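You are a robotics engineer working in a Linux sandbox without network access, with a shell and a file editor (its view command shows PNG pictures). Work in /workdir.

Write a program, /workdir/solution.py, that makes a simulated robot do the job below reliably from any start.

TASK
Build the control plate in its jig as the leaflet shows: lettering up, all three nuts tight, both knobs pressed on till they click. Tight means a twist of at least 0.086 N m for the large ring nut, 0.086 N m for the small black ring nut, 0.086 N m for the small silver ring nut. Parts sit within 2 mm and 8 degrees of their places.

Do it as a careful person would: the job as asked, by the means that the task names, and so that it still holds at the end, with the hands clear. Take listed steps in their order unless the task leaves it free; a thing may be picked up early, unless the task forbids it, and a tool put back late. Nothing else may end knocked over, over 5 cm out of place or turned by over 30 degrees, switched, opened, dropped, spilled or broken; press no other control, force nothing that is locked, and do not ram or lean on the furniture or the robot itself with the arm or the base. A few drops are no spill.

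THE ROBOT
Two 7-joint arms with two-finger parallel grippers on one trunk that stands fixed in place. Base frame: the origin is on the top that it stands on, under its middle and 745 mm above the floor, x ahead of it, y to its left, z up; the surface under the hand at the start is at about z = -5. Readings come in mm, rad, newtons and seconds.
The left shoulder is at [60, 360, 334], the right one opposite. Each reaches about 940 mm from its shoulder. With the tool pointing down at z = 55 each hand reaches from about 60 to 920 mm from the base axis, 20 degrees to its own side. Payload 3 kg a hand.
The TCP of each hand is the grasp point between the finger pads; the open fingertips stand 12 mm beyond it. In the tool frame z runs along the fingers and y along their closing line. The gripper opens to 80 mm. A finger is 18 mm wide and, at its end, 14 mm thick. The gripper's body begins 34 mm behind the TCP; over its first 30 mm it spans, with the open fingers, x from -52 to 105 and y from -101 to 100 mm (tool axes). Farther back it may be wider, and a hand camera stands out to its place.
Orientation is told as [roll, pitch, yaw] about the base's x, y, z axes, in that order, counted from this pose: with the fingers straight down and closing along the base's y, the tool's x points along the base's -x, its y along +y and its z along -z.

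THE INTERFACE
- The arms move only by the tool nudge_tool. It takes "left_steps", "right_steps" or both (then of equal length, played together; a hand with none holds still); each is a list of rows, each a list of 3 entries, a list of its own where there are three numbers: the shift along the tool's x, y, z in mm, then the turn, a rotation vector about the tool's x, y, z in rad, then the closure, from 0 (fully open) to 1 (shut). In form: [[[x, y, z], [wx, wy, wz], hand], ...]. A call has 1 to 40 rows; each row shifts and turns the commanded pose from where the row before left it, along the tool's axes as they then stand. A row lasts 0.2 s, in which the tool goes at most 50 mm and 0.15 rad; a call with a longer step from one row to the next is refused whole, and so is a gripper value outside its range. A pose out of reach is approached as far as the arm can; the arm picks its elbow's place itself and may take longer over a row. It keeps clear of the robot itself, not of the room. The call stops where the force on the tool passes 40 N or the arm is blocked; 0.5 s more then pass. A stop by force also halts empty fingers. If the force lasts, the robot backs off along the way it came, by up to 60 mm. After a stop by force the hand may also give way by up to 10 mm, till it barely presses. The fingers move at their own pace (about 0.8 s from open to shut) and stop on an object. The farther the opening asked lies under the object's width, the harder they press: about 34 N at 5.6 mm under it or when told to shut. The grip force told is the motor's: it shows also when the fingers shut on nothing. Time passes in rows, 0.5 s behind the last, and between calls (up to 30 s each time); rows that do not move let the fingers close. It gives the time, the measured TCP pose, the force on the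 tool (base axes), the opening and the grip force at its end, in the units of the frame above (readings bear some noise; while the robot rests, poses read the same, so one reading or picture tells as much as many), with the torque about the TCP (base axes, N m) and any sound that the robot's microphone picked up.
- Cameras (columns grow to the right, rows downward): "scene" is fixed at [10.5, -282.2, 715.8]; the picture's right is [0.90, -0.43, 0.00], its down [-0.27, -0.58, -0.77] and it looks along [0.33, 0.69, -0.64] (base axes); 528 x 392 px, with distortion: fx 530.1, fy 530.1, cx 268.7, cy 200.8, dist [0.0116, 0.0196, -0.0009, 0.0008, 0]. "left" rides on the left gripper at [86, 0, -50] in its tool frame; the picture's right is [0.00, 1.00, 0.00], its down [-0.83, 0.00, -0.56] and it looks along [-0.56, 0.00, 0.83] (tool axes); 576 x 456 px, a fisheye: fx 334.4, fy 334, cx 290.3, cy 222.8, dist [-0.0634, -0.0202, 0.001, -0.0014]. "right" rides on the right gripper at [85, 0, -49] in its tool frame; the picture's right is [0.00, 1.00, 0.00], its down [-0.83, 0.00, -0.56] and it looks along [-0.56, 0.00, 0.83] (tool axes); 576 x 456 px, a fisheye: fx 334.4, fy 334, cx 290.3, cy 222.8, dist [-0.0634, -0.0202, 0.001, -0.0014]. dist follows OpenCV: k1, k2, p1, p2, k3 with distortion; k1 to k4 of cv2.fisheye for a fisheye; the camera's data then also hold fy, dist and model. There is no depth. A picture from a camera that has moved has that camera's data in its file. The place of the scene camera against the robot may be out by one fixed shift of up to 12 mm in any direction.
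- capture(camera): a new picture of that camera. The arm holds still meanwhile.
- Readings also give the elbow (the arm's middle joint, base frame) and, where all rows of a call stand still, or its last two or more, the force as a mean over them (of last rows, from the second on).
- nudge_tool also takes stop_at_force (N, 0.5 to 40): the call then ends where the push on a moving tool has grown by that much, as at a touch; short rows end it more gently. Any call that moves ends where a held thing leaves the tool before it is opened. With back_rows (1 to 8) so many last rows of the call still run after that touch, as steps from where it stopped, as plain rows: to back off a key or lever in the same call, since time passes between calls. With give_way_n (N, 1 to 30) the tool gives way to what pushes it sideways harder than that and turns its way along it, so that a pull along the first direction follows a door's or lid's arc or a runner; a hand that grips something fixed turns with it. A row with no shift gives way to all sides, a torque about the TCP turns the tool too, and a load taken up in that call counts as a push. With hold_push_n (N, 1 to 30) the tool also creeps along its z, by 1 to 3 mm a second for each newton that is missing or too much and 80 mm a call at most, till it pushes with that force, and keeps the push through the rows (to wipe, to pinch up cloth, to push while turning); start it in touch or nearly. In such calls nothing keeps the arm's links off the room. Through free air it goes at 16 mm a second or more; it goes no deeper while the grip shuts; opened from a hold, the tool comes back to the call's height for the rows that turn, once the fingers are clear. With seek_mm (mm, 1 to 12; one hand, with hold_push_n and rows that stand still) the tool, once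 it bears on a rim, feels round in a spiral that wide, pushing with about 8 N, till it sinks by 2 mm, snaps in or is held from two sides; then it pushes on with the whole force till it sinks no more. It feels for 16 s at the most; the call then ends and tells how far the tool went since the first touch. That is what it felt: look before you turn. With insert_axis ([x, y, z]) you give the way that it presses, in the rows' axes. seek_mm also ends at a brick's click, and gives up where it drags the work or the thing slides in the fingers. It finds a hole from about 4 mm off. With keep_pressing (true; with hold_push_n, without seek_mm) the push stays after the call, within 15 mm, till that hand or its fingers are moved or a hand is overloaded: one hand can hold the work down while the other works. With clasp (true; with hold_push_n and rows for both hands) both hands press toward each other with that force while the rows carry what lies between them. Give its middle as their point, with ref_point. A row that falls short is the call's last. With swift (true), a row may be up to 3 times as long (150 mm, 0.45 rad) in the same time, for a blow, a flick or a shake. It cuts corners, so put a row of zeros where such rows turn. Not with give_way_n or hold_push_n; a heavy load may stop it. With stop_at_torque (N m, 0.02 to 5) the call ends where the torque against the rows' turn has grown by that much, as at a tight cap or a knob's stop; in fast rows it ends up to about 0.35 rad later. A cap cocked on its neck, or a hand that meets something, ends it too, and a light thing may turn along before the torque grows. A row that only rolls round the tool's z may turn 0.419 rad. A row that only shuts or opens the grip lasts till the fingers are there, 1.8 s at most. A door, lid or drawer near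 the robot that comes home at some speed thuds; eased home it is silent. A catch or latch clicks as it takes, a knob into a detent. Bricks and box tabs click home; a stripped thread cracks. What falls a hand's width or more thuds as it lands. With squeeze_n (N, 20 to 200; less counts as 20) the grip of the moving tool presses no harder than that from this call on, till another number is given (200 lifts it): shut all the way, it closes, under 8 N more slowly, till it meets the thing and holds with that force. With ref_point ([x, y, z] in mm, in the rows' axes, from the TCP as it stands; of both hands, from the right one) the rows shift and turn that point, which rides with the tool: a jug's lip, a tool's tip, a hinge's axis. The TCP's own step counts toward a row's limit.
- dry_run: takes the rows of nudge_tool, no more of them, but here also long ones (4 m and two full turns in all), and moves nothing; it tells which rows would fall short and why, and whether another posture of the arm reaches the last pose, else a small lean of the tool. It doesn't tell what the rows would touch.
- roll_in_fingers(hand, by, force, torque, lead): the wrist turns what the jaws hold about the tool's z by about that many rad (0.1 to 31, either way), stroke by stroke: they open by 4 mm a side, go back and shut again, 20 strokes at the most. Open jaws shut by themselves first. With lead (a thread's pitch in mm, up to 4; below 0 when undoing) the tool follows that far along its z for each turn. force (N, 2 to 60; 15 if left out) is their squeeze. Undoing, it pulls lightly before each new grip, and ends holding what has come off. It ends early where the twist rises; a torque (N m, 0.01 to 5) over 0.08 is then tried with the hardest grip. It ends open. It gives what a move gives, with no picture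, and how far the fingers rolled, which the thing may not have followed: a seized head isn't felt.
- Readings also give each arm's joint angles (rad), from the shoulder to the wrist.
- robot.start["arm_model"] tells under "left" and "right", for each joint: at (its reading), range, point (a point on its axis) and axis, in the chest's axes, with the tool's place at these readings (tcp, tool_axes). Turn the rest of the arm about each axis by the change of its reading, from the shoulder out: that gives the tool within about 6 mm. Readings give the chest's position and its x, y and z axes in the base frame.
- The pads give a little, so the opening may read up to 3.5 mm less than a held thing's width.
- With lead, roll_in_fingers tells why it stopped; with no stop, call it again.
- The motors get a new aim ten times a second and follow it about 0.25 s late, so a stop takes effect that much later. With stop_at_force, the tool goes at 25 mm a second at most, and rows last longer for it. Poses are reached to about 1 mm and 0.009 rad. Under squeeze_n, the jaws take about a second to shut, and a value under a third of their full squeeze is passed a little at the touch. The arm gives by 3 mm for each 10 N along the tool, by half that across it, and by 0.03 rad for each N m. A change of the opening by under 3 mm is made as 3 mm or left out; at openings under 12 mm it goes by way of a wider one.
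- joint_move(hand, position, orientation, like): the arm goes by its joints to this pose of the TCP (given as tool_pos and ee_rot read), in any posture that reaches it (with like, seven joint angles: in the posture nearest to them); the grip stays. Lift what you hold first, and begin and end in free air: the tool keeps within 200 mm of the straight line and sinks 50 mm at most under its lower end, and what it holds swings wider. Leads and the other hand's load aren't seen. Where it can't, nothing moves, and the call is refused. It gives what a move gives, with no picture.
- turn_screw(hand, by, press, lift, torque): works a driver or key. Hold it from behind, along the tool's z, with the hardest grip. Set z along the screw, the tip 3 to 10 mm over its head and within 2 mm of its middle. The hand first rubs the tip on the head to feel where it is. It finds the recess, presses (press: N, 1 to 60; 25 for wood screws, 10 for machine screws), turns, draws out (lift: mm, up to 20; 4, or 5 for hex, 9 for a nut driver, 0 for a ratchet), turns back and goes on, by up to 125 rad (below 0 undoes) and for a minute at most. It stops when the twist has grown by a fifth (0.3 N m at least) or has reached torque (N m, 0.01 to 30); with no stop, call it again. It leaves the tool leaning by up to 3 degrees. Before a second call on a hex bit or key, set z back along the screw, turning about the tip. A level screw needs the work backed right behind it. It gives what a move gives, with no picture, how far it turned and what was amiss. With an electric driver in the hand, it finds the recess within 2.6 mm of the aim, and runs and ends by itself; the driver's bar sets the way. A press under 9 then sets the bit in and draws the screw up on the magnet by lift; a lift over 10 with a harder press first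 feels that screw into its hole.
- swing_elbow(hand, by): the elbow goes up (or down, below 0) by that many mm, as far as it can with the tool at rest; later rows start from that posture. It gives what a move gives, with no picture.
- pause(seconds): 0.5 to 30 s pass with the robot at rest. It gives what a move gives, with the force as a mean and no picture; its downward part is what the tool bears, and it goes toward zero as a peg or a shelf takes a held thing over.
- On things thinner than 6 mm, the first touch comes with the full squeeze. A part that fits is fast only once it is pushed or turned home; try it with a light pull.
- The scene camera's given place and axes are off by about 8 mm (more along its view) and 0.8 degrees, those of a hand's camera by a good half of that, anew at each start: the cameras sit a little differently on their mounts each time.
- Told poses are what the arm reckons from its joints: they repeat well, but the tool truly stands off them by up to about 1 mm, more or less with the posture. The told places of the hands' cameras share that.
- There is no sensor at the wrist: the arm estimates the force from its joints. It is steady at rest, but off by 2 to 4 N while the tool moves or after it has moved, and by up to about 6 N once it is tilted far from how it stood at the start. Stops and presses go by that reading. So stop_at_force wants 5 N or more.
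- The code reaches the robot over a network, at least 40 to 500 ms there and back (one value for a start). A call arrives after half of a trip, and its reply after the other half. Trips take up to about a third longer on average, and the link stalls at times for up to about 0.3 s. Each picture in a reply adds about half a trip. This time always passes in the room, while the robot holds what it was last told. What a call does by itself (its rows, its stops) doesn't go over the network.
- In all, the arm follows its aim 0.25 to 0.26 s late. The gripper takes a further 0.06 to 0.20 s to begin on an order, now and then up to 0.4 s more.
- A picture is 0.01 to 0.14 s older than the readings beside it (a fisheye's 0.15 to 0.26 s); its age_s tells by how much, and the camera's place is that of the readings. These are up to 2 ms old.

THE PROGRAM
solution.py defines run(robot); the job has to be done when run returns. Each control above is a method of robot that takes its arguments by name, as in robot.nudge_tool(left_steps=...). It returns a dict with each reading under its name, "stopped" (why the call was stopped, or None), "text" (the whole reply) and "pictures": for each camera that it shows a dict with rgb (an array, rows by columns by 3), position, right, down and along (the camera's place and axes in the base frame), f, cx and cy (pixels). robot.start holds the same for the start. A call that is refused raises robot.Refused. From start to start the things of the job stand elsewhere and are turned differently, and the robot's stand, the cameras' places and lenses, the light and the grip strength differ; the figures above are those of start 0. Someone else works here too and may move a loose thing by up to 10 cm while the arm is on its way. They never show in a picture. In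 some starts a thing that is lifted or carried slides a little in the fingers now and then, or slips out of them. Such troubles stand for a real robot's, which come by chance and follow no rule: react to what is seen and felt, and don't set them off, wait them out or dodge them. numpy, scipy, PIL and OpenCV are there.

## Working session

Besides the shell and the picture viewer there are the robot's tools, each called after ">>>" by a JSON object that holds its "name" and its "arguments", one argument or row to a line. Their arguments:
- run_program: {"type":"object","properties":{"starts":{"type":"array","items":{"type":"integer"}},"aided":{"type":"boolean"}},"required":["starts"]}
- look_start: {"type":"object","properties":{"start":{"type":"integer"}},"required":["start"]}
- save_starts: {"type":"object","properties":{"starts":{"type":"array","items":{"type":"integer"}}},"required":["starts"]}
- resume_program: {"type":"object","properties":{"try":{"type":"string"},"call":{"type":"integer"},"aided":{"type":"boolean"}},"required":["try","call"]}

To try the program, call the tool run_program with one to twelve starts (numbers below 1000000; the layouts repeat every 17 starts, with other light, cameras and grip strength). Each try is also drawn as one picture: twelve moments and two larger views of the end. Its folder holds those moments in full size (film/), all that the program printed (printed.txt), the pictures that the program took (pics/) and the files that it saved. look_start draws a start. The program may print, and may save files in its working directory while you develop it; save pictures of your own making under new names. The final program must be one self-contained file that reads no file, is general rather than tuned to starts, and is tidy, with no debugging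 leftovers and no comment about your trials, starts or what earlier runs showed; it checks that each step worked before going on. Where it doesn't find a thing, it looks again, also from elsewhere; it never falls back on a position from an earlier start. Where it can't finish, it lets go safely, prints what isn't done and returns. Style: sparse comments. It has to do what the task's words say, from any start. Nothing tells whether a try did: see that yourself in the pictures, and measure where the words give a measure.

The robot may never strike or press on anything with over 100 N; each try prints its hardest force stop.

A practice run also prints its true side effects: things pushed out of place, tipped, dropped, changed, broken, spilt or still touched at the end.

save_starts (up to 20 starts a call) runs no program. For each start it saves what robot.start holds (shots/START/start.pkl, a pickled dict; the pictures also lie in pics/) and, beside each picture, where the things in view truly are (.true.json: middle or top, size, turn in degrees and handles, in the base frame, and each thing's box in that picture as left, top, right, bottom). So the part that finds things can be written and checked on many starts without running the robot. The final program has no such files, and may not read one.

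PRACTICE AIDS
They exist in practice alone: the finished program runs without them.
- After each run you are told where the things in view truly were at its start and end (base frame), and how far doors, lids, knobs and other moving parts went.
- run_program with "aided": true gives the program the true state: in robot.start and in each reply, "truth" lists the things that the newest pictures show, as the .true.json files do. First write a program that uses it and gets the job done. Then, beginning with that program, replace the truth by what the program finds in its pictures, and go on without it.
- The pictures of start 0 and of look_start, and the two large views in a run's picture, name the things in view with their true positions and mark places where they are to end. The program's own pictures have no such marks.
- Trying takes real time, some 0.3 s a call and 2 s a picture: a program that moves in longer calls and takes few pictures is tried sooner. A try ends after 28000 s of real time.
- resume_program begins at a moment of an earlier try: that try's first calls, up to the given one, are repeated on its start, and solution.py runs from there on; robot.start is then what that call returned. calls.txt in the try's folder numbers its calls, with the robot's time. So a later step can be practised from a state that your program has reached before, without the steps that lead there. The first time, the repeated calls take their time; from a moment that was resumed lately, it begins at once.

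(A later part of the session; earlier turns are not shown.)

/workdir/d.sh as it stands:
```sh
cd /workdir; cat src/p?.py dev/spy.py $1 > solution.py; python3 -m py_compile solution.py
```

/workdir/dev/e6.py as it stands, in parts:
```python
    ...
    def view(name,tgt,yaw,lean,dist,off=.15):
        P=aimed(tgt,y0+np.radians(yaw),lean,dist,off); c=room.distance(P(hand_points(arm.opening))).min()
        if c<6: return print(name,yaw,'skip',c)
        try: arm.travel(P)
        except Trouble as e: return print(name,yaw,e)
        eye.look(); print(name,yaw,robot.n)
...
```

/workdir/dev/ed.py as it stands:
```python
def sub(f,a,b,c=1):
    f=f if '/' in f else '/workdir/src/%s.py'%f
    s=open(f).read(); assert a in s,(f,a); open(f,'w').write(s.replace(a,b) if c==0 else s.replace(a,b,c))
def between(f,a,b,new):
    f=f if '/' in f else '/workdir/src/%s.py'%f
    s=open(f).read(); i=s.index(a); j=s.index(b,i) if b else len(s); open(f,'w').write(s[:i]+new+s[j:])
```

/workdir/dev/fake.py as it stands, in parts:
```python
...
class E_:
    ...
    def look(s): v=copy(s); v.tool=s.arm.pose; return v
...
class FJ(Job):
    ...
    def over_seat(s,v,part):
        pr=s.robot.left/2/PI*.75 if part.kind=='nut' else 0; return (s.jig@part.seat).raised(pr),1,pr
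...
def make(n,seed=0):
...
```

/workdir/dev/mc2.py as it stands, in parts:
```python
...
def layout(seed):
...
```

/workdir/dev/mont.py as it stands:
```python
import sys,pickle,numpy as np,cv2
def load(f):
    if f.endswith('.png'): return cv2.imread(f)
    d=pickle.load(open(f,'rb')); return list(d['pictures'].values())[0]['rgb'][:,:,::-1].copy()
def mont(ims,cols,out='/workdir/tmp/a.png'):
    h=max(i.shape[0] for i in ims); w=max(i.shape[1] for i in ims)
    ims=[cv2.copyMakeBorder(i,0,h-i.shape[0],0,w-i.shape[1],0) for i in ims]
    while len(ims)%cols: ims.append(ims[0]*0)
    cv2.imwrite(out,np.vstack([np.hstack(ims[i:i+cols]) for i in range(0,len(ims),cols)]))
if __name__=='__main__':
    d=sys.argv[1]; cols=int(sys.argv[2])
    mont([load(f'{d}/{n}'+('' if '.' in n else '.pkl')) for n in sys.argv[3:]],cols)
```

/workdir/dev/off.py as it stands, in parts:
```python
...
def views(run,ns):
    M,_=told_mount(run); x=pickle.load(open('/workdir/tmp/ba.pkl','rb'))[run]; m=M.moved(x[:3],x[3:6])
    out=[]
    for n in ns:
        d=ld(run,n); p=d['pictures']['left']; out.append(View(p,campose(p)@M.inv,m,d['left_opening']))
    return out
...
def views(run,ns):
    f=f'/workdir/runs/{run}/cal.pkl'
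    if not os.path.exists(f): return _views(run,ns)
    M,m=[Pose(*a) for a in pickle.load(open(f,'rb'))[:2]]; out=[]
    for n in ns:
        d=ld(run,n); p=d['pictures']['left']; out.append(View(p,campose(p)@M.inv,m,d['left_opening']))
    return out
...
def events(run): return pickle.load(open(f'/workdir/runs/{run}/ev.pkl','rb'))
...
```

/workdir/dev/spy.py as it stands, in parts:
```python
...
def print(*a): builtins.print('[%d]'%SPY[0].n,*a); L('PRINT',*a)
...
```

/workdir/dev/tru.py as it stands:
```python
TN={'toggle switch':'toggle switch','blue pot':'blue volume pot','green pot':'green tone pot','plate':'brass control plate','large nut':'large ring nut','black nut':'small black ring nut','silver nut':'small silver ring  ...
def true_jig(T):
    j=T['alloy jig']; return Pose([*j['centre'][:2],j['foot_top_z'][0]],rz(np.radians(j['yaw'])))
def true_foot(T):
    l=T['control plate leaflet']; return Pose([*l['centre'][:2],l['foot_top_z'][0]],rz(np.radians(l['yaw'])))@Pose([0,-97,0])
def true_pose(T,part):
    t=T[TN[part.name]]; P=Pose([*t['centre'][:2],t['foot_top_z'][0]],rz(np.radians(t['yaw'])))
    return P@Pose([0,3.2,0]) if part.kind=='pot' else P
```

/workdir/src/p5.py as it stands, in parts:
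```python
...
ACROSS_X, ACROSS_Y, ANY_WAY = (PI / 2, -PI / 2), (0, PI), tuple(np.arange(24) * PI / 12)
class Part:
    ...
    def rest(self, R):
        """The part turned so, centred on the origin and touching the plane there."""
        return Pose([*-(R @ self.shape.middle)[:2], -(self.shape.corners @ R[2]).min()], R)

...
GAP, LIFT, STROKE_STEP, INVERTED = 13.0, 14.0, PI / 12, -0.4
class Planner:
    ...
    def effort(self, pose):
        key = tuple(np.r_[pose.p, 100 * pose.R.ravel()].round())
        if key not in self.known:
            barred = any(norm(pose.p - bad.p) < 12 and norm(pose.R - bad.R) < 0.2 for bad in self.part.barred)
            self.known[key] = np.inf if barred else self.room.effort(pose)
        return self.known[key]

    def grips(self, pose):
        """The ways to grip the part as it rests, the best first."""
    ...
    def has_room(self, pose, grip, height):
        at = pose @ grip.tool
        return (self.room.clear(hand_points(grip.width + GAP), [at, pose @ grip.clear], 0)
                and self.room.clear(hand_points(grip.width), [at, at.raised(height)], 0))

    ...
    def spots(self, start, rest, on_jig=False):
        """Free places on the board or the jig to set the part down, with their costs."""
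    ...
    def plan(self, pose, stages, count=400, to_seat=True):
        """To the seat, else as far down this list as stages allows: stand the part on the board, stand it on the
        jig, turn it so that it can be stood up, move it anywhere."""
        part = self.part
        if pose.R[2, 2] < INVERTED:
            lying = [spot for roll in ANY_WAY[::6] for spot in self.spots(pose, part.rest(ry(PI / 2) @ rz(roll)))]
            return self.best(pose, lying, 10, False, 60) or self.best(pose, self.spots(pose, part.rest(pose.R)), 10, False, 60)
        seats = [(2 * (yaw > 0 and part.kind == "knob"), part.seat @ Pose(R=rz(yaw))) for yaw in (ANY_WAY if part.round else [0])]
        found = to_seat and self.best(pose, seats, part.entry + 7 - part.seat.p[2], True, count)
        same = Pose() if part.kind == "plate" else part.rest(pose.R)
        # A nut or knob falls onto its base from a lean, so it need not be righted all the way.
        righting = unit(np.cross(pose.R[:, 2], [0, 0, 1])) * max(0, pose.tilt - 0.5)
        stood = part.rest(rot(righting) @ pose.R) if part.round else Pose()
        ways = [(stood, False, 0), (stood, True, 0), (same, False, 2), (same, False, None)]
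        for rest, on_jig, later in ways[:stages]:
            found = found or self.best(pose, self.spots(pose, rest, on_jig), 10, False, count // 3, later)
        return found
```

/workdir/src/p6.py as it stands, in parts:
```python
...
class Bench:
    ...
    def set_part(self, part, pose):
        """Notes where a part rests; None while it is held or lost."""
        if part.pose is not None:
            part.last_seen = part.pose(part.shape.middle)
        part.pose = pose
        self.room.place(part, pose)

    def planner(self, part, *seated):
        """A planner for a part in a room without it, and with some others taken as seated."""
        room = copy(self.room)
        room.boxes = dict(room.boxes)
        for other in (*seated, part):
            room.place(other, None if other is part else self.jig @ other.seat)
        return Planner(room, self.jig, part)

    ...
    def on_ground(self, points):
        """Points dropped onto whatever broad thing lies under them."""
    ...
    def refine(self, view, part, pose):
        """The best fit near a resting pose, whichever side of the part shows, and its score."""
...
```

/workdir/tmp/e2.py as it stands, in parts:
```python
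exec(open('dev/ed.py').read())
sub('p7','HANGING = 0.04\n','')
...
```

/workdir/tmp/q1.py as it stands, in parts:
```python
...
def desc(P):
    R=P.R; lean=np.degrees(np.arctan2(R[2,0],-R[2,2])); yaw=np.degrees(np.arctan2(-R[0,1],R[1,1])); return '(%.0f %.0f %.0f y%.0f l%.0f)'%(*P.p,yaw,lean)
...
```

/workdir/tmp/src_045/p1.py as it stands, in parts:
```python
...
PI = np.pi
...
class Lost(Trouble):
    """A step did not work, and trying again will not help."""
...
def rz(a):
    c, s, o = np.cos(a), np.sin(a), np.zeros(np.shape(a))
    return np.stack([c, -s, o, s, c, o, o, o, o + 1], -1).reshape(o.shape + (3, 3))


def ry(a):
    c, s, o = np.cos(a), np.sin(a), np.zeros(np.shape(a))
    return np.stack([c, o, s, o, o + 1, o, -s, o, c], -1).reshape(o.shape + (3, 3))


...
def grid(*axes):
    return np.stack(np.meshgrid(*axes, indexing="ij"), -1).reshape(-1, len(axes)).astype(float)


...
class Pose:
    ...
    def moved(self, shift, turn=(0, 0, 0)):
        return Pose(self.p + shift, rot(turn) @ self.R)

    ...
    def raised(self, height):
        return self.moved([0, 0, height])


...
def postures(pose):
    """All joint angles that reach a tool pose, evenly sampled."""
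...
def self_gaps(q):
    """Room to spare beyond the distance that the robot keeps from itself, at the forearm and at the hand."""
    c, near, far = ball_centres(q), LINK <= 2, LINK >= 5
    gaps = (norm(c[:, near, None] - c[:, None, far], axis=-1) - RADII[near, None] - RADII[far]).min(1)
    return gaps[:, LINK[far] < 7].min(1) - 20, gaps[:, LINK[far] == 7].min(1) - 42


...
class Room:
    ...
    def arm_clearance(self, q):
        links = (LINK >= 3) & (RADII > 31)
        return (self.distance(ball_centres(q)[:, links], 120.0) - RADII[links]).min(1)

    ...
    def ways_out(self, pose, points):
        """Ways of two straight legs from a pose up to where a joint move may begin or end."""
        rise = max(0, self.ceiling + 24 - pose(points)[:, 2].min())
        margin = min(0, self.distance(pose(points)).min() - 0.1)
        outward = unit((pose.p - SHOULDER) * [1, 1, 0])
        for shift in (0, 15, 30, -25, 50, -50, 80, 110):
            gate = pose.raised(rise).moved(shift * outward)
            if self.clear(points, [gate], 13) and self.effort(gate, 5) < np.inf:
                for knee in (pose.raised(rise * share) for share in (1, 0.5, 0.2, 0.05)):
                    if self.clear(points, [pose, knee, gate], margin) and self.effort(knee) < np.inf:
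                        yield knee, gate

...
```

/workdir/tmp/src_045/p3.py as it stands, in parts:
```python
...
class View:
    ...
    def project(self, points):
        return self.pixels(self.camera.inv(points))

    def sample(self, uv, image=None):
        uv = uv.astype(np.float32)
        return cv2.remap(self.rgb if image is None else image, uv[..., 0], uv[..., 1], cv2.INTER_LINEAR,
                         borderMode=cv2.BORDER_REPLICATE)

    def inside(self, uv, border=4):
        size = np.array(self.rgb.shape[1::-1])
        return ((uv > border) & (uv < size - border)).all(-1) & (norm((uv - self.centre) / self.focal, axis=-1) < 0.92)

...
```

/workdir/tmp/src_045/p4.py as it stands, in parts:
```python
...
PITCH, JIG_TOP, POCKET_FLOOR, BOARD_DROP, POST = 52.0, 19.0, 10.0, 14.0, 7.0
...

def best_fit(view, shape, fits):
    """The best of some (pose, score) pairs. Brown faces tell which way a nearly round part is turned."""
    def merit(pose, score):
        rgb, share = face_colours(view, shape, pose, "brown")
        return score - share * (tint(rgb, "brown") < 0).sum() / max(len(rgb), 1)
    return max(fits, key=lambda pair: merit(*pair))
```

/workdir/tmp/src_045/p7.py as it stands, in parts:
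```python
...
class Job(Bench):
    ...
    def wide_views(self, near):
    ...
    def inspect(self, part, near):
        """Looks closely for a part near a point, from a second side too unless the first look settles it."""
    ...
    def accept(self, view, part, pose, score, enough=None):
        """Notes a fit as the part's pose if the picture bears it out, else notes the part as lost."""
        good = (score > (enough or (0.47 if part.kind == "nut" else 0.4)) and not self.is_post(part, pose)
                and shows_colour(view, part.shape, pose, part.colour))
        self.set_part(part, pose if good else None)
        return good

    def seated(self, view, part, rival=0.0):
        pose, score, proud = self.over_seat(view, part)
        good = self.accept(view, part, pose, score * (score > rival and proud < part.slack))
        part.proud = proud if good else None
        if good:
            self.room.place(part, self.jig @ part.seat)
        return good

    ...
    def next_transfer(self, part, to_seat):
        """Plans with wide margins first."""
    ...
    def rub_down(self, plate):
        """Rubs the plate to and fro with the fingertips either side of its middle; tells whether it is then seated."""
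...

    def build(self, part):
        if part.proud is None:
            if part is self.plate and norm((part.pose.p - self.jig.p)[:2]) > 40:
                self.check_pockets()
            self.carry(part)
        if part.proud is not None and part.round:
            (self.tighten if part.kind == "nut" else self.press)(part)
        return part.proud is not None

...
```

```bash
cd /workdir && cat > tmp/k3.py <<'E'
exec(open('/workdir/dev/mc2.py').read().split("if __name__=='__main__':\n  for seed")[0])
for seed in map(int,sys.argv[1:]):
    b=layout(seed); p=b.parts[0]; b.room.daring=7; pl=b.planner(p); P=p.pose; room=pl.room
    print('==',seed,p.pose.p.round())
    for g in pl.grips(P):
        at=P@g.tool
        if pl.has_room(P,g,LIFT) and pl.effort(at)<np.inf:
            print(g.width,desc(at),desc(P@g.clear))
            for dx in (0,20,40,70):
                row=[]
                for dz in (0,14,30,45,65):
                    T=at.moved([dx,0,dz]); q=postures(T); f,h=self_gaps(q); fr=room.arm_clearance(q); m=np.minimum(np.minimum(f+4,h+11),fr-1); row.append('%3.0f/%-4.0f'%(m.max(),room.effort(T)))
                print('     ',dx,*row)
E
python3 tmp/k3.py 418 401 403 | head -90
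```

```text
== 418 [192. 527.  14.]
13 (192 527 42 y97 l0) (192 527 87 y97 l0)
      0  22/5     -2/inf  -18/inf  -27/inf  -37/inf 
      20  24/4    -10/inf  -20/inf  -28/inf  -34/inf 
      40  27/3     25/6    -21/inf  -27/inf  -33/inf 
      70  30/2     30/2     30/3     27/4     22/7   
13 (192 526 42 y97 l-10) (193 518 86 y97 l-10)
      0   9/7      5/10    -0/inf   28/8      9/10  
      20  26/3     25/3     25/4     37/3      8/8   
      40  44/1     44/2     45/2     47/2     29/3   
      70  53/1     53/2     53/2     53/2     41/2   
13 (192 525 42 y97 l-20) (194 510 82 y97 l-20)
      0   9/15   -15/inf  -27/inf  -32/inf  -27/inf 
      20  15/7      0/15    -8/inf  -14/inf  -14/inf 
      40  28/2     20/3     13/4      7/4     40/5   
      70  53/0     53/1     53/1     53/1     53/2   
11.3 (192 527 53 y82 l0) (192 527 87 y82 l0)
      0   3/10   -14/inf  -26/inf  -33/inf  -40/inf 
      20  -6/inf  -18/inf  -26/inf  -32/inf  -39/inf 
      40  27/5    -19/inf  -26/inf  -31/inf  -37/inf 
      70  30/2     30/2     28/4     23/6     20/8   
11.3 (192 527 53 y97 l0) (192 527 87 y97 l0)
      0   3/8    -14/inf  -25/inf  -32/inf  -39/inf 
      20  -6/inf  -18/inf  -25/inf  -33/inf  -38/inf 
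      40  27/5    -20/inf  -26/inf  -33/inf  -37/inf 
      70  30/2     30/2     28/4     23/6     20/8   
11.3 (192 527 53 y112 l0) (192 527 87 y112 l0)
      0   2/10   -14/inf  -25/inf  -33/inf  -39/inf 
      20  -5/inf  -17/inf  -27/inf  -33/inf  -38/inf 
      40  27/5    -19/inf  -27/inf  -33/inf  -37/inf 
      70  30/2     30/2     28/4     23/6     20/8   
11.3 (192 527 54 y97 l-10) (192 522 86 y97 l-10)
      0   6/9      2/14    -5/inf   17/7      5/23  
      20  26/3     26/4     38/3     24/4     13/9   
      40  45/2     46/2     48/2     41/2     22/5   
      70  53/2     53/2     53/2     45/2     35/3   
11.3 (191 527 54 y112 l-10) (193 522 86 y112 l-10)
      0  13/7     14/7     17/6     13/9      1/29  
      20  24/4     25/4     27/4     28/4     11/10  
      40  37/2     37/2     39/2     37/2     25/5   
      70  53/1     52/2     43/2     34/2     27/3   
11.3 (191 527 54 y127 l-10) (195 523 86 y127 l-10)
      0   8/10     9/9     10/9     11/10     1/28  
      20  21/4     22/4     22/4     23/5     13/10  
      40  35/2     36/2     31/3     22/4     14/6   
      70  47/1     37/2     30/2     25/3     21/5   
11.3 (191 528 55 y112 l-20) (195 518 85 y112 l-20)
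      0   5/15     1/19    -6/inf   12/15    16/6   
      20  17/4     18/4     20/5     23/5     26/4   
      40  31/2     31/2     33/2     36/2     39/2   
      70  53/1     53/1     53/1     53/1     53/2   
11.3 (191 528 55 y127 l-20) (197 519 85 y127 l-20)
      0   5/13     5/12     7/10     8/9     12/6   
      20  19/3     20/3     20/3     21/4     25/3   
      40  34/1     35/2     35/2     36/2     39/2   
      70  52/1     46/1     49/1     51/2     53/2   
== 401 [234. 453.  14.]
13 (234 453 42 y88 l0) (234 453 87 y88 l0)
      0   9/12   -14/inf  -26/inf  -32/inf  -39/inf 
      20  21/7    -23/inf  -31/inf  -36/inf  -43/inf 
      40  21/4     21/9    -35/inf  -39/inf  -43/inf 
      70  20/3     20/3     20/4     20/6     20/8   
11.3 (234 453 53 y73 l0) (234 453 87 y73 l0)
      0   4/14   -23/inf  -32/inf  -37/inf  -43/inf 
      20 -21/inf  -28/inf  -36/inf  -39/inf  -44/inf 
      40  21/8    -33/inf  -38/inf  -43/inf  -45/inf 
      70  20/3     20/4     20/5     20/7     20/9   
11.3 (234 453 53 y88 l0) (234 453 87 y88 l0)
      0   2/19   -23/inf  -31/inf  -37/inf  -43/inf 
      20 -21/inf  -28/inf  -35/inf  -39/inf  -44/inf 
      40  21/8    -34/inf  -39/inf  -43/inf  -45/inf 
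      70  20/3     20/4     20/5     20/7     20/9   
== 403 [163. 533.  10.]
13 (163 533 38 y96 l0) (163 533 83 y96 l0)
      0  18/8     20/10   -11/inf  -26/inf  -35/inf 
      20  24/5     10/7    -13/inf  -24/inf  -33/inf 
      40  26/3      0/8    -15/inf  -24/inf  -31/inf 
      70  29/2     29/3     20/7    -24/inf  -30/inf 
13 (163 531 38 y96 l-20) (165 517 79 y96 l-20)
      0   1/28   -29/inf  -47/inf  -49/inf  -44/inf 
      20  10/13    10/15   -30/inf  -35/inf  -32/inf 
      40  16/7     15/10   -12/inf  -19/inf  -18/inf 
      70  32/1     25/2     18/3     12/3     45/5   
11.3 (163 533 49 y81 l0) (163 533 83 y81 l0)
      0   3/22    -5/inf  -21/inf  -31/inf  -44/inf 
      20  18/8     -8/inf  -23/inf  -30/inf  -37/inf 
      40  26/8    -11/inf  -22/inf  -28/inf  -35/inf 
      70  29/3     23/6    -22/inf  -27/inf  -33/inf 
11.3 (163 533 49 y96 l0) (163 533 83 y96 l0)
      0  19/10    -5/inf  -21/inf  -31/inf  -43/inf 
```

```bash
cd /workdir && cat > tmp/e1.py <<'E'
exec(open('dev/ed.py').read())
sub('p1','''        for shift in (0, 15, 30, -25, 50, -50, 80, 110):
            gate = pose.raised(rise).moved(shift * outward)
''','''        for shift, veer in chain(product((0, 15, 30, -25, 50, -50, 80, 110), [0]), product((40, 80), (-1.1, 1.1))):
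            gate = pose.raised(rise).moved(shift * rz(veer) @ outward)
''')
E
python3 tmp/e1.py; (K=1 timeout 550 python3 dev/mc2.py 418 8 401 > tmp/m1.txt 2>&1 &) ; K=1 timeout 550 python3 dev/mc2.py 403 409 1 > tmp/m2.txt 2>&1; sleep 30; cat tmp/m?.txt | cut -c1-200
```

```text
== 418 [271. 289.  14.] -83.0 foot [ 90. 184. -14.] [([-92.0, 65.0, 22.0], 0), ([115.0, -26.0, 22.0], 0)]
toggle switch   3s N19 J12 4.9 L0.3 [-3.  1. 18.]  | c14/7/3 w11 (191 527 54 y112 l-10)>(264 342 64 y112 l-10)
== 8 [240. 309.  13.] -83.0 foot [ -6. 163. -14.] [([-214.0, -6.0, 22.0], 0), ([-181.0, -92.0, 22.0], 0)]
toggle switch  31s N27 J15 9.2 L6.3 [ -0. -22.  40.]  | c20/17/0 w11 (160 547 54 y127 l-20)>(265 92 54 y127 l-20) STAGE | c4/0/2 w16 (267 90 41 y-173 l-10)>(235 361 51 y-173 l-10)
== 401 [277. 207.  14.] -92.0 foot [ 33. 192. -14.] [([-28.0, -75.0, 22.0], 0), ([-176.0, 118.0, 8.0], 0)]
FAILED the hand cannot get at the toggle switch
== 403 [239. 295.  10.] -84.0 foot [-20. 202. -14.] [([-60.0, 83.0, 9.0], 90), ([12.0, 56.0, 22.0], 0)]
FAILED the hand cannot get at the toggle switch
== 409 [277. 193.   5.] -92.0 foot [-70. 155. -14.] [([-23.0, 137.0, 8.0], 0), ([-140.0, -85.0, 22.0], 0)]
FAILED the hand cannot get at the toggle switch
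== 1 [238. 263.   7.] -84.0 foot [  0. 192. -14.] [([-118.0, 87.0, 22.0], 0), ([-202.0, -29.0, 22.0], 0)]
FAILED the hand cannot get at the toggle switch
```

```bash
cd /workdir && cat > tmp/t1.py <<'E'
exec(open('/workdir/dev/off.py').read())
ims=[]
for run in sorted(os.path.basename(r) for r in glob.glob('runs/045_*')+glob.glob('runs/038_*'))[::2]:
    for e in [e for e in events(run) if e[0]=='seen' and e[2]=='plate' and e[5]][:2]:
        v=views(run,[e[1]])[0]; P=Pose(*e[3]); pts=P(grid(np.r_[20:-20:-.25],np.r_[-80:80:.25],[2])[:,[1,0,2]]).reshape(160,-1,3)
        im=np.ascontiguousarray(v.sample(v.project(pts))[:,:,::-1].clip(0,255).astype('uint8')); ims.append(im)
mont(ims,3)
E
python3 tmp/t1.py
```

```text
(no output)
```

View /workdir/tmp/a.png

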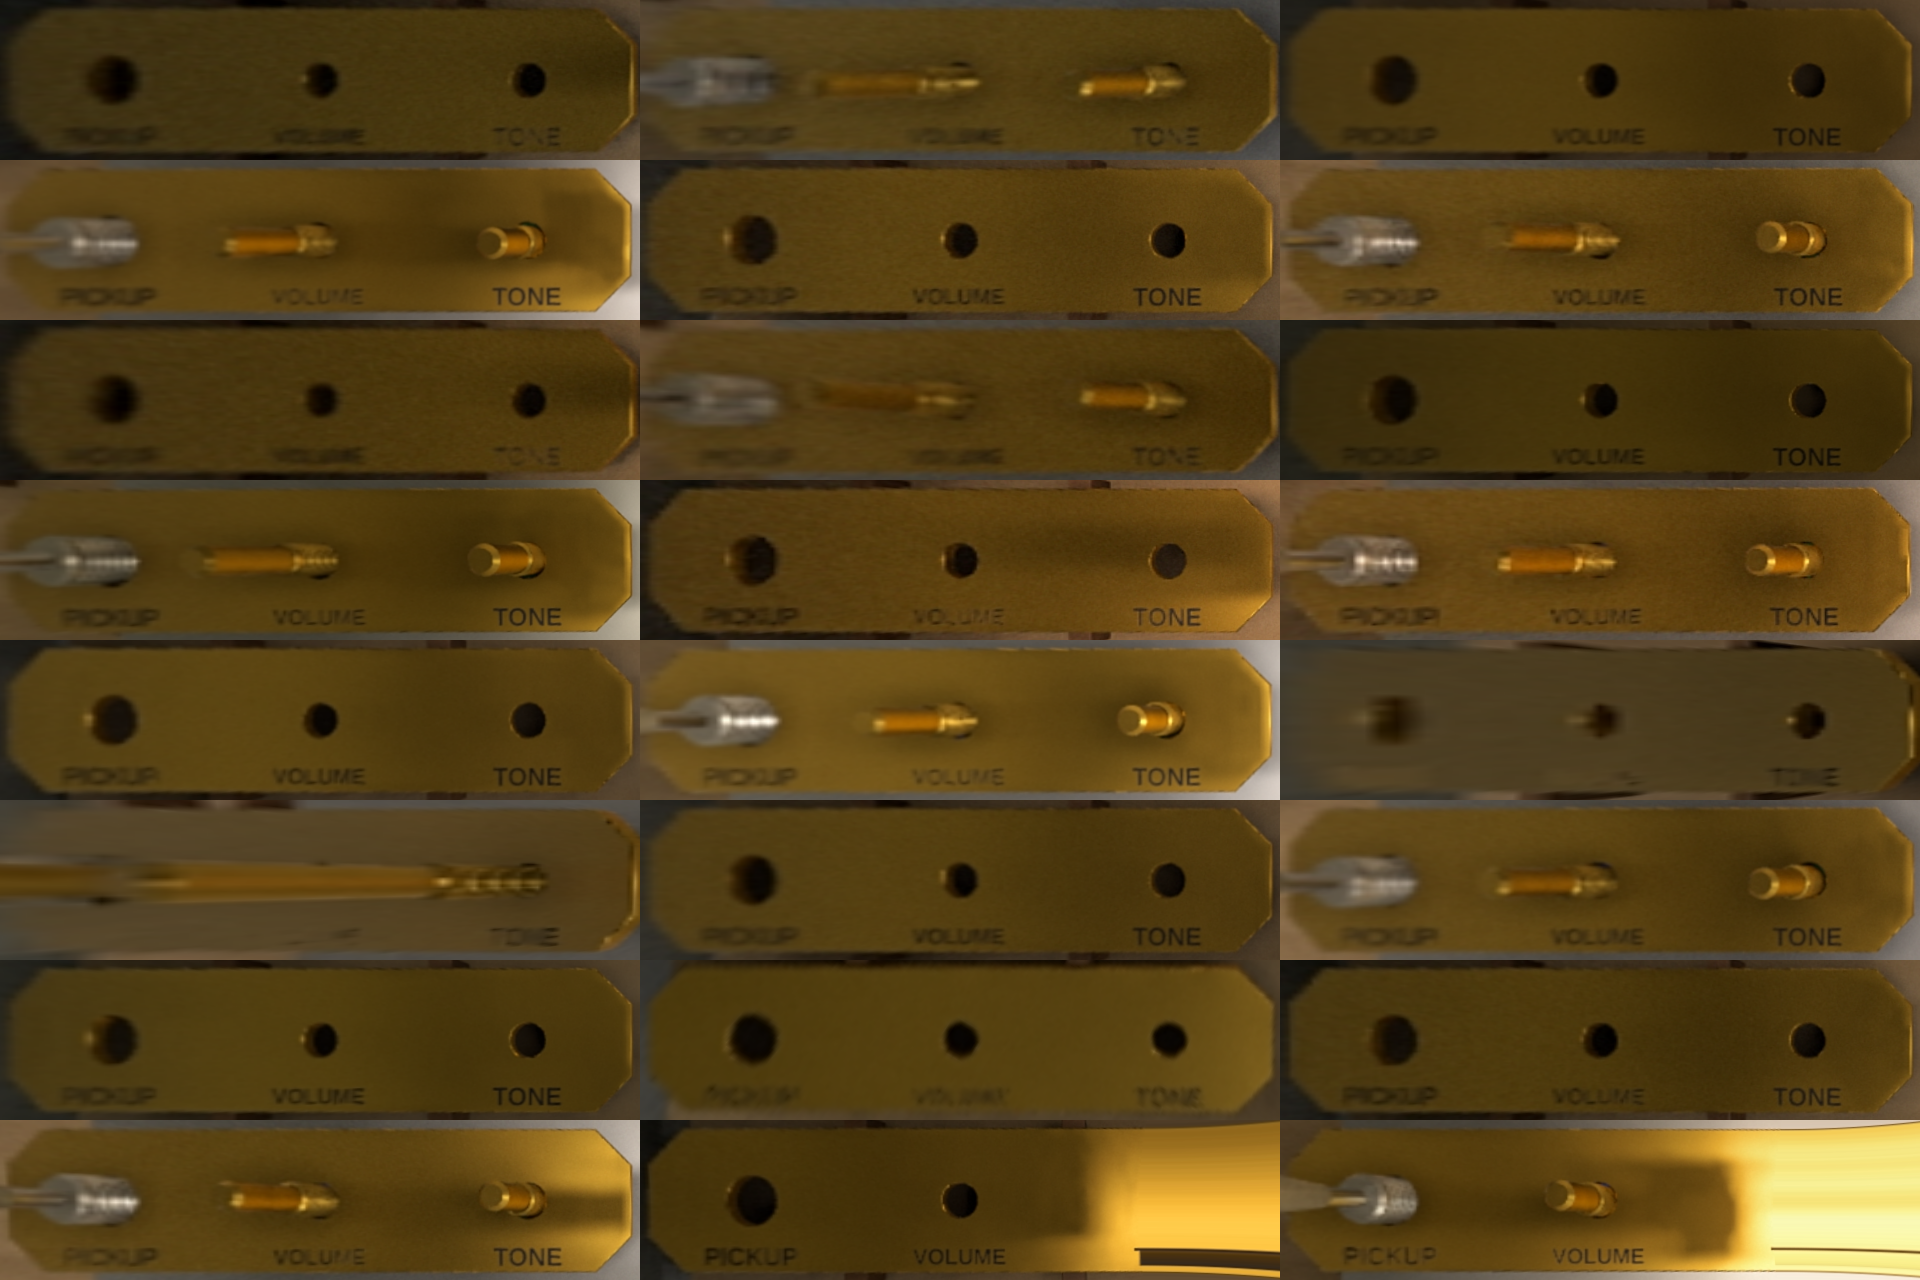

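```bash
cd /workdir && cat > tmp/t1.py <<'E'
exec(open('/workdir/dev/off.py').read())
def ink(view,pose):
    patch=grid(np.r_[-6:6.1:0.5],np.r_[-1.5:1.6:0.5],[0])
    uv=view.project(pose(grid([-PITCH,0,PITCH],[-14,-9.5],[2])[:,None]+patch))
    word,blank=view.sample(uv).mean((1,2)).reshape(3,2).T
    return (1-word/blank)*view.inside(uv).reshape(3,-1).all(1)
def ink2(view,pose):
    patch=grid(np.r_[-3:3.1:0.5],np.r_[-1.5:1.6:0.5],[0])
    uv=view.project(pose((grid([-PITCH,0,PITCH],[-14],[2])[:,None]+[[-3,0,0],[3,0,0],[0,4.5,0],[-16,1,0],[16,1,0]]).reshape(-1,1,3)+patch))
    m=view.sample(uv).mean((1,2)).reshape(3,5)
    return (1-m[:,:2].mean(1)/np.minimum(m[:,2],m[:,3:].mean(1)))*view.inside(uv).reshape(3,-1).all(1)
R=[]
for run in sorted(os.path.basename(r) for r in glob.glob('runs/045_*')+glob.glob('runs/038_*')+glob.glob('runs/034_*')):
    for e in [e for e in events(run) if e[0]=='seen' and e[2]=='plate' and e[5]][:3]:
        v=views(run,[e[1]])[0]; P=Pose(*e[3]); R.append([f(v,Q).max() for f in (ink,ink2) for Q in (P,P@Pose(R=rz(PI)))])
R=np.array(R)
for c in R.T: print(np.sort(c).round(2))
E
python3 tmp/t1.py
```

```text
[0.03 0.07 0.12 0.12 0.12 0.13 0.13 0.13 0.13 0.13 0.13 0.14 0.14 0.14 0.14 0.14 0.14 0.15 0.15 0.15 0.15 0.15 0.15 0.15 0.16 0.16 0.16 0.16 0.16 0.18 0.18 0.18 0.18 0.18 0.18 0.18 0.18 0.18 0.18
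 0.18 0.19 0.19 0.19 0.19 0.19 0.2  0.2  0.2  0.2  0.2  0.2  0.2  0.2  0.21 0.21 0.21 0.21 0.21 0.21 0.22 0.22 0.22 0.23 0.23 0.24 0.24 0.28 0.29]
[-0.05 -0.04 -0.04 -0.04 -0.04 -0.04 -0.04 -0.03 -0.03 -0.03 -0.03 -0.03 -0.03 -0.03 -0.03 -0.03 -0.02 -0.02 -0.02 -0.02 -0.02 -0.01 -0.01 -0.01 -0.01 -0.01 -0.01 -0.01 -0.01 -0.01 -0.01 -0.01 -0.
 -0.   -0.   -0.   -0.   -0.   -0.   -0.   -0.   -0.   -0.    0.   -0.    0.    0.    0.    0.    0.    0.    0.    0.    0.    0.01  0.01  0.01  0.01  0.01  0.01  0.01  0.01  0.01  0.02  0.02  0.03
  0.08  0.11]
[0.03 0.08 0.11 0.12 0.12 0.12 0.12 0.12 0.12 0.12 0.13 0.13 0.13 0.13 0.13 0.13 0.14 0.14 0.14 0.14 0.15 0.15 0.15 0.15 0.15 0.16 0.16 0.16 0.16 0.17 0.17 0.18 0.18 0.18 0.18 0.18 0.18 0.18 0.18
 0.18 0.18 0.18 0.18 0.19 0.19 0.19 0.19 0.19 0.19 0.19 0.19 0.2  0.2  0.2  0.2  0.2  0.2  0.2  0.21 0.21 0.21 0.21 0.21 0.23 0.24 0.24 0.25 0.28]
[-0.05 -0.05 -0.04 -0.04 -0.04 -0.04 -0.04 -0.04 -0.04 -0.04 -0.04 -0.04 -0.03 -0.03 -0.03 -0.03 -0.02 -0.02 -0.02 -0.02 -0.02 -0.01 -0.01 -0.01 -0.01 -0.01 -0.01 -0.01 -0.01 -0.01 -0.01 -0.01 -0.
 -0.   -0.   -0.   -0.   -0.   -0.   -0.   -0.   -0.   -0.   -0.   -0.   -0.   -0.   -0.   -0.    0.    0.    0.    0.    0.    0.    0.    0.    0.    0.    0.    0.    0.01  0.01  0.01  0.01  0.01
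  0.01  0.02]
```

```bash
cd /workdir && cat > tmp/e1.py <<'E'
exec(open('dev/ed.py').read())
sub('p4','''def best_fit(''','''def shows_lettering(view, plate):
    """Whether one of the plate's three words shows darker than the bare metal beside it."""
    patch = grid(np.r_[-6:6.1:0.5], np.r_[-1.5:1.6:0.5], [0])
    uv = view.project(plate(grid([-PITCH, 0, PITCH], [-14, -9.5], [2])[:, None] + patch))
    word, bare = view.sample(uv).mean((1, 2)).reshape(3, 2).T
    return ((word < 0.95 * bare) & view.inside(uv).reshape(3, -1).all(1)).any()


def best_fit(''')
sub('p7','''    def build(self, part):''','''    def check_lettering(self, plate):
        views = chain([self.eye.look()], islice(self.wide_views(plate.pose.p), 2))
        if not any(shows_lettering(view, self.over_seat(view, plate)[0]) for view in views):
            raise Lost("the plate's lettering is not on top")

    def build(self, part):''')
sub('p7','''        if part.proud is not None and part.round:
            (self.tighten if part.kind == "nut" else self.press)(part)
''','''        finish = {"plate": self.check_lettering, "nut": self.tighten, "knob": self.press}.get(part.kind)
        if part.proud is not None and finish:
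            finish(part)
''')
sub('p5','''            lying = [spot for roll in ANY_WAY[::6] for spot in self.spots(pose, part.rest(ry(PI / 2) @ rz(roll)))]
''','''            sides = [ry(2.0)] if part.round else [ry(PI / 2) @ rz(roll) for roll in ANY_WAY[::6]]
            lying = [spot for side in sides for spot in self.spots(pose, part.rest(side))]
''')
E
python3 tmp/e1.py; cat > tmp/k4.py <<'E'
exec(open('/workdir/dev/fake.py').read().split("if __name__")[0])
for lay,xy in ((0,(140,0)),(5,(200,0)),(12,(56,28)),(3,(20,70))):
    b=make(lay); p=b.parts[8]
    for o in b.parts[:8]: b.set_part(o,b.jig@o.seat)
    b.set_part(p,p.rest(ry(PI)).moved(b.on_ground(b.jig([*xy,0]))))
    for i in range(3):
        t0=time.time(); t=b.next_transfer(p,True); print(lay,xy,t.final,desc(p.pose@t.grip.tool),desc(b.jig@t.goal@t.grip.tool),t.goal.p.round(),np.degrees(t.goal.tilt).round(),round(time.time()-t0),flush=True)
        G=b.jig@t.goal
        if t.goal.tilt<.6 or t.goal.tilt>3: break
        b.set_part(p,p.rest(rz(np.arctan2(G.R[1,2],G.R[0,2]))@ry(PI/2)).moved(b.on_ground(G(p.shape.middle))))
E
timeout 560 python3 tmp/k4.py
```

```text
0 (140, 0) False (300 235 24 y-180 l-20) (364 229 24 y-154 l45) [144.  63.  15.] 115.0 16
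0 (140, 0) False (369 231 25 y-154 l-15) (365 227 26 y-128 l46) [144.  68.   5.] 29.0 7
5 (200, 0) False (268 182 24 y-180 l-20) (335 195 24 y97 l45) [192.  70.  15.] 115.0 17
5 (200, 0) False (336 188 25 y-83 l30) (330 254 28 y-106 l-31) [136.  72.   5.] 29.0 7
12 (56, 28) False (328 352 41 y-180 l-40) (367 302 23 y-91 l25) [108.  70.  15.] 115.0 4
12 (56, 28) False (367 308 23 y-91 l-15) (363 203 24 y-122 l46) [204.  68.   5.] 29.0 3
3 (20, 70) False (366 257 19 y-60 l0) (363 207 19 y-33 l0) [70. 70. 18.] 180.0 9
```

```bash
cd /workdir && cat > tmp/e1.py <<'E'
exec(open('dev/ed.py').read())
between('p7','''        view = self.eye.look()
        if part.round:
''','''        if not stays''','''        if transfer.final:
            stays = self.seated(self.eye.look(), part) or (part is self.plate and any(self.rub_down(part) for _ in range(3)))
        elif part.round:
            stays = self.inspect(part, part.last_seen)
        else:
            view = self.eye.look()
            stays = self.accept(view, part, *self.refine(view, part, pose))
''')
E
python3 tmp/e1.py; sh d.sh && echo ok
```

```text
ok
```

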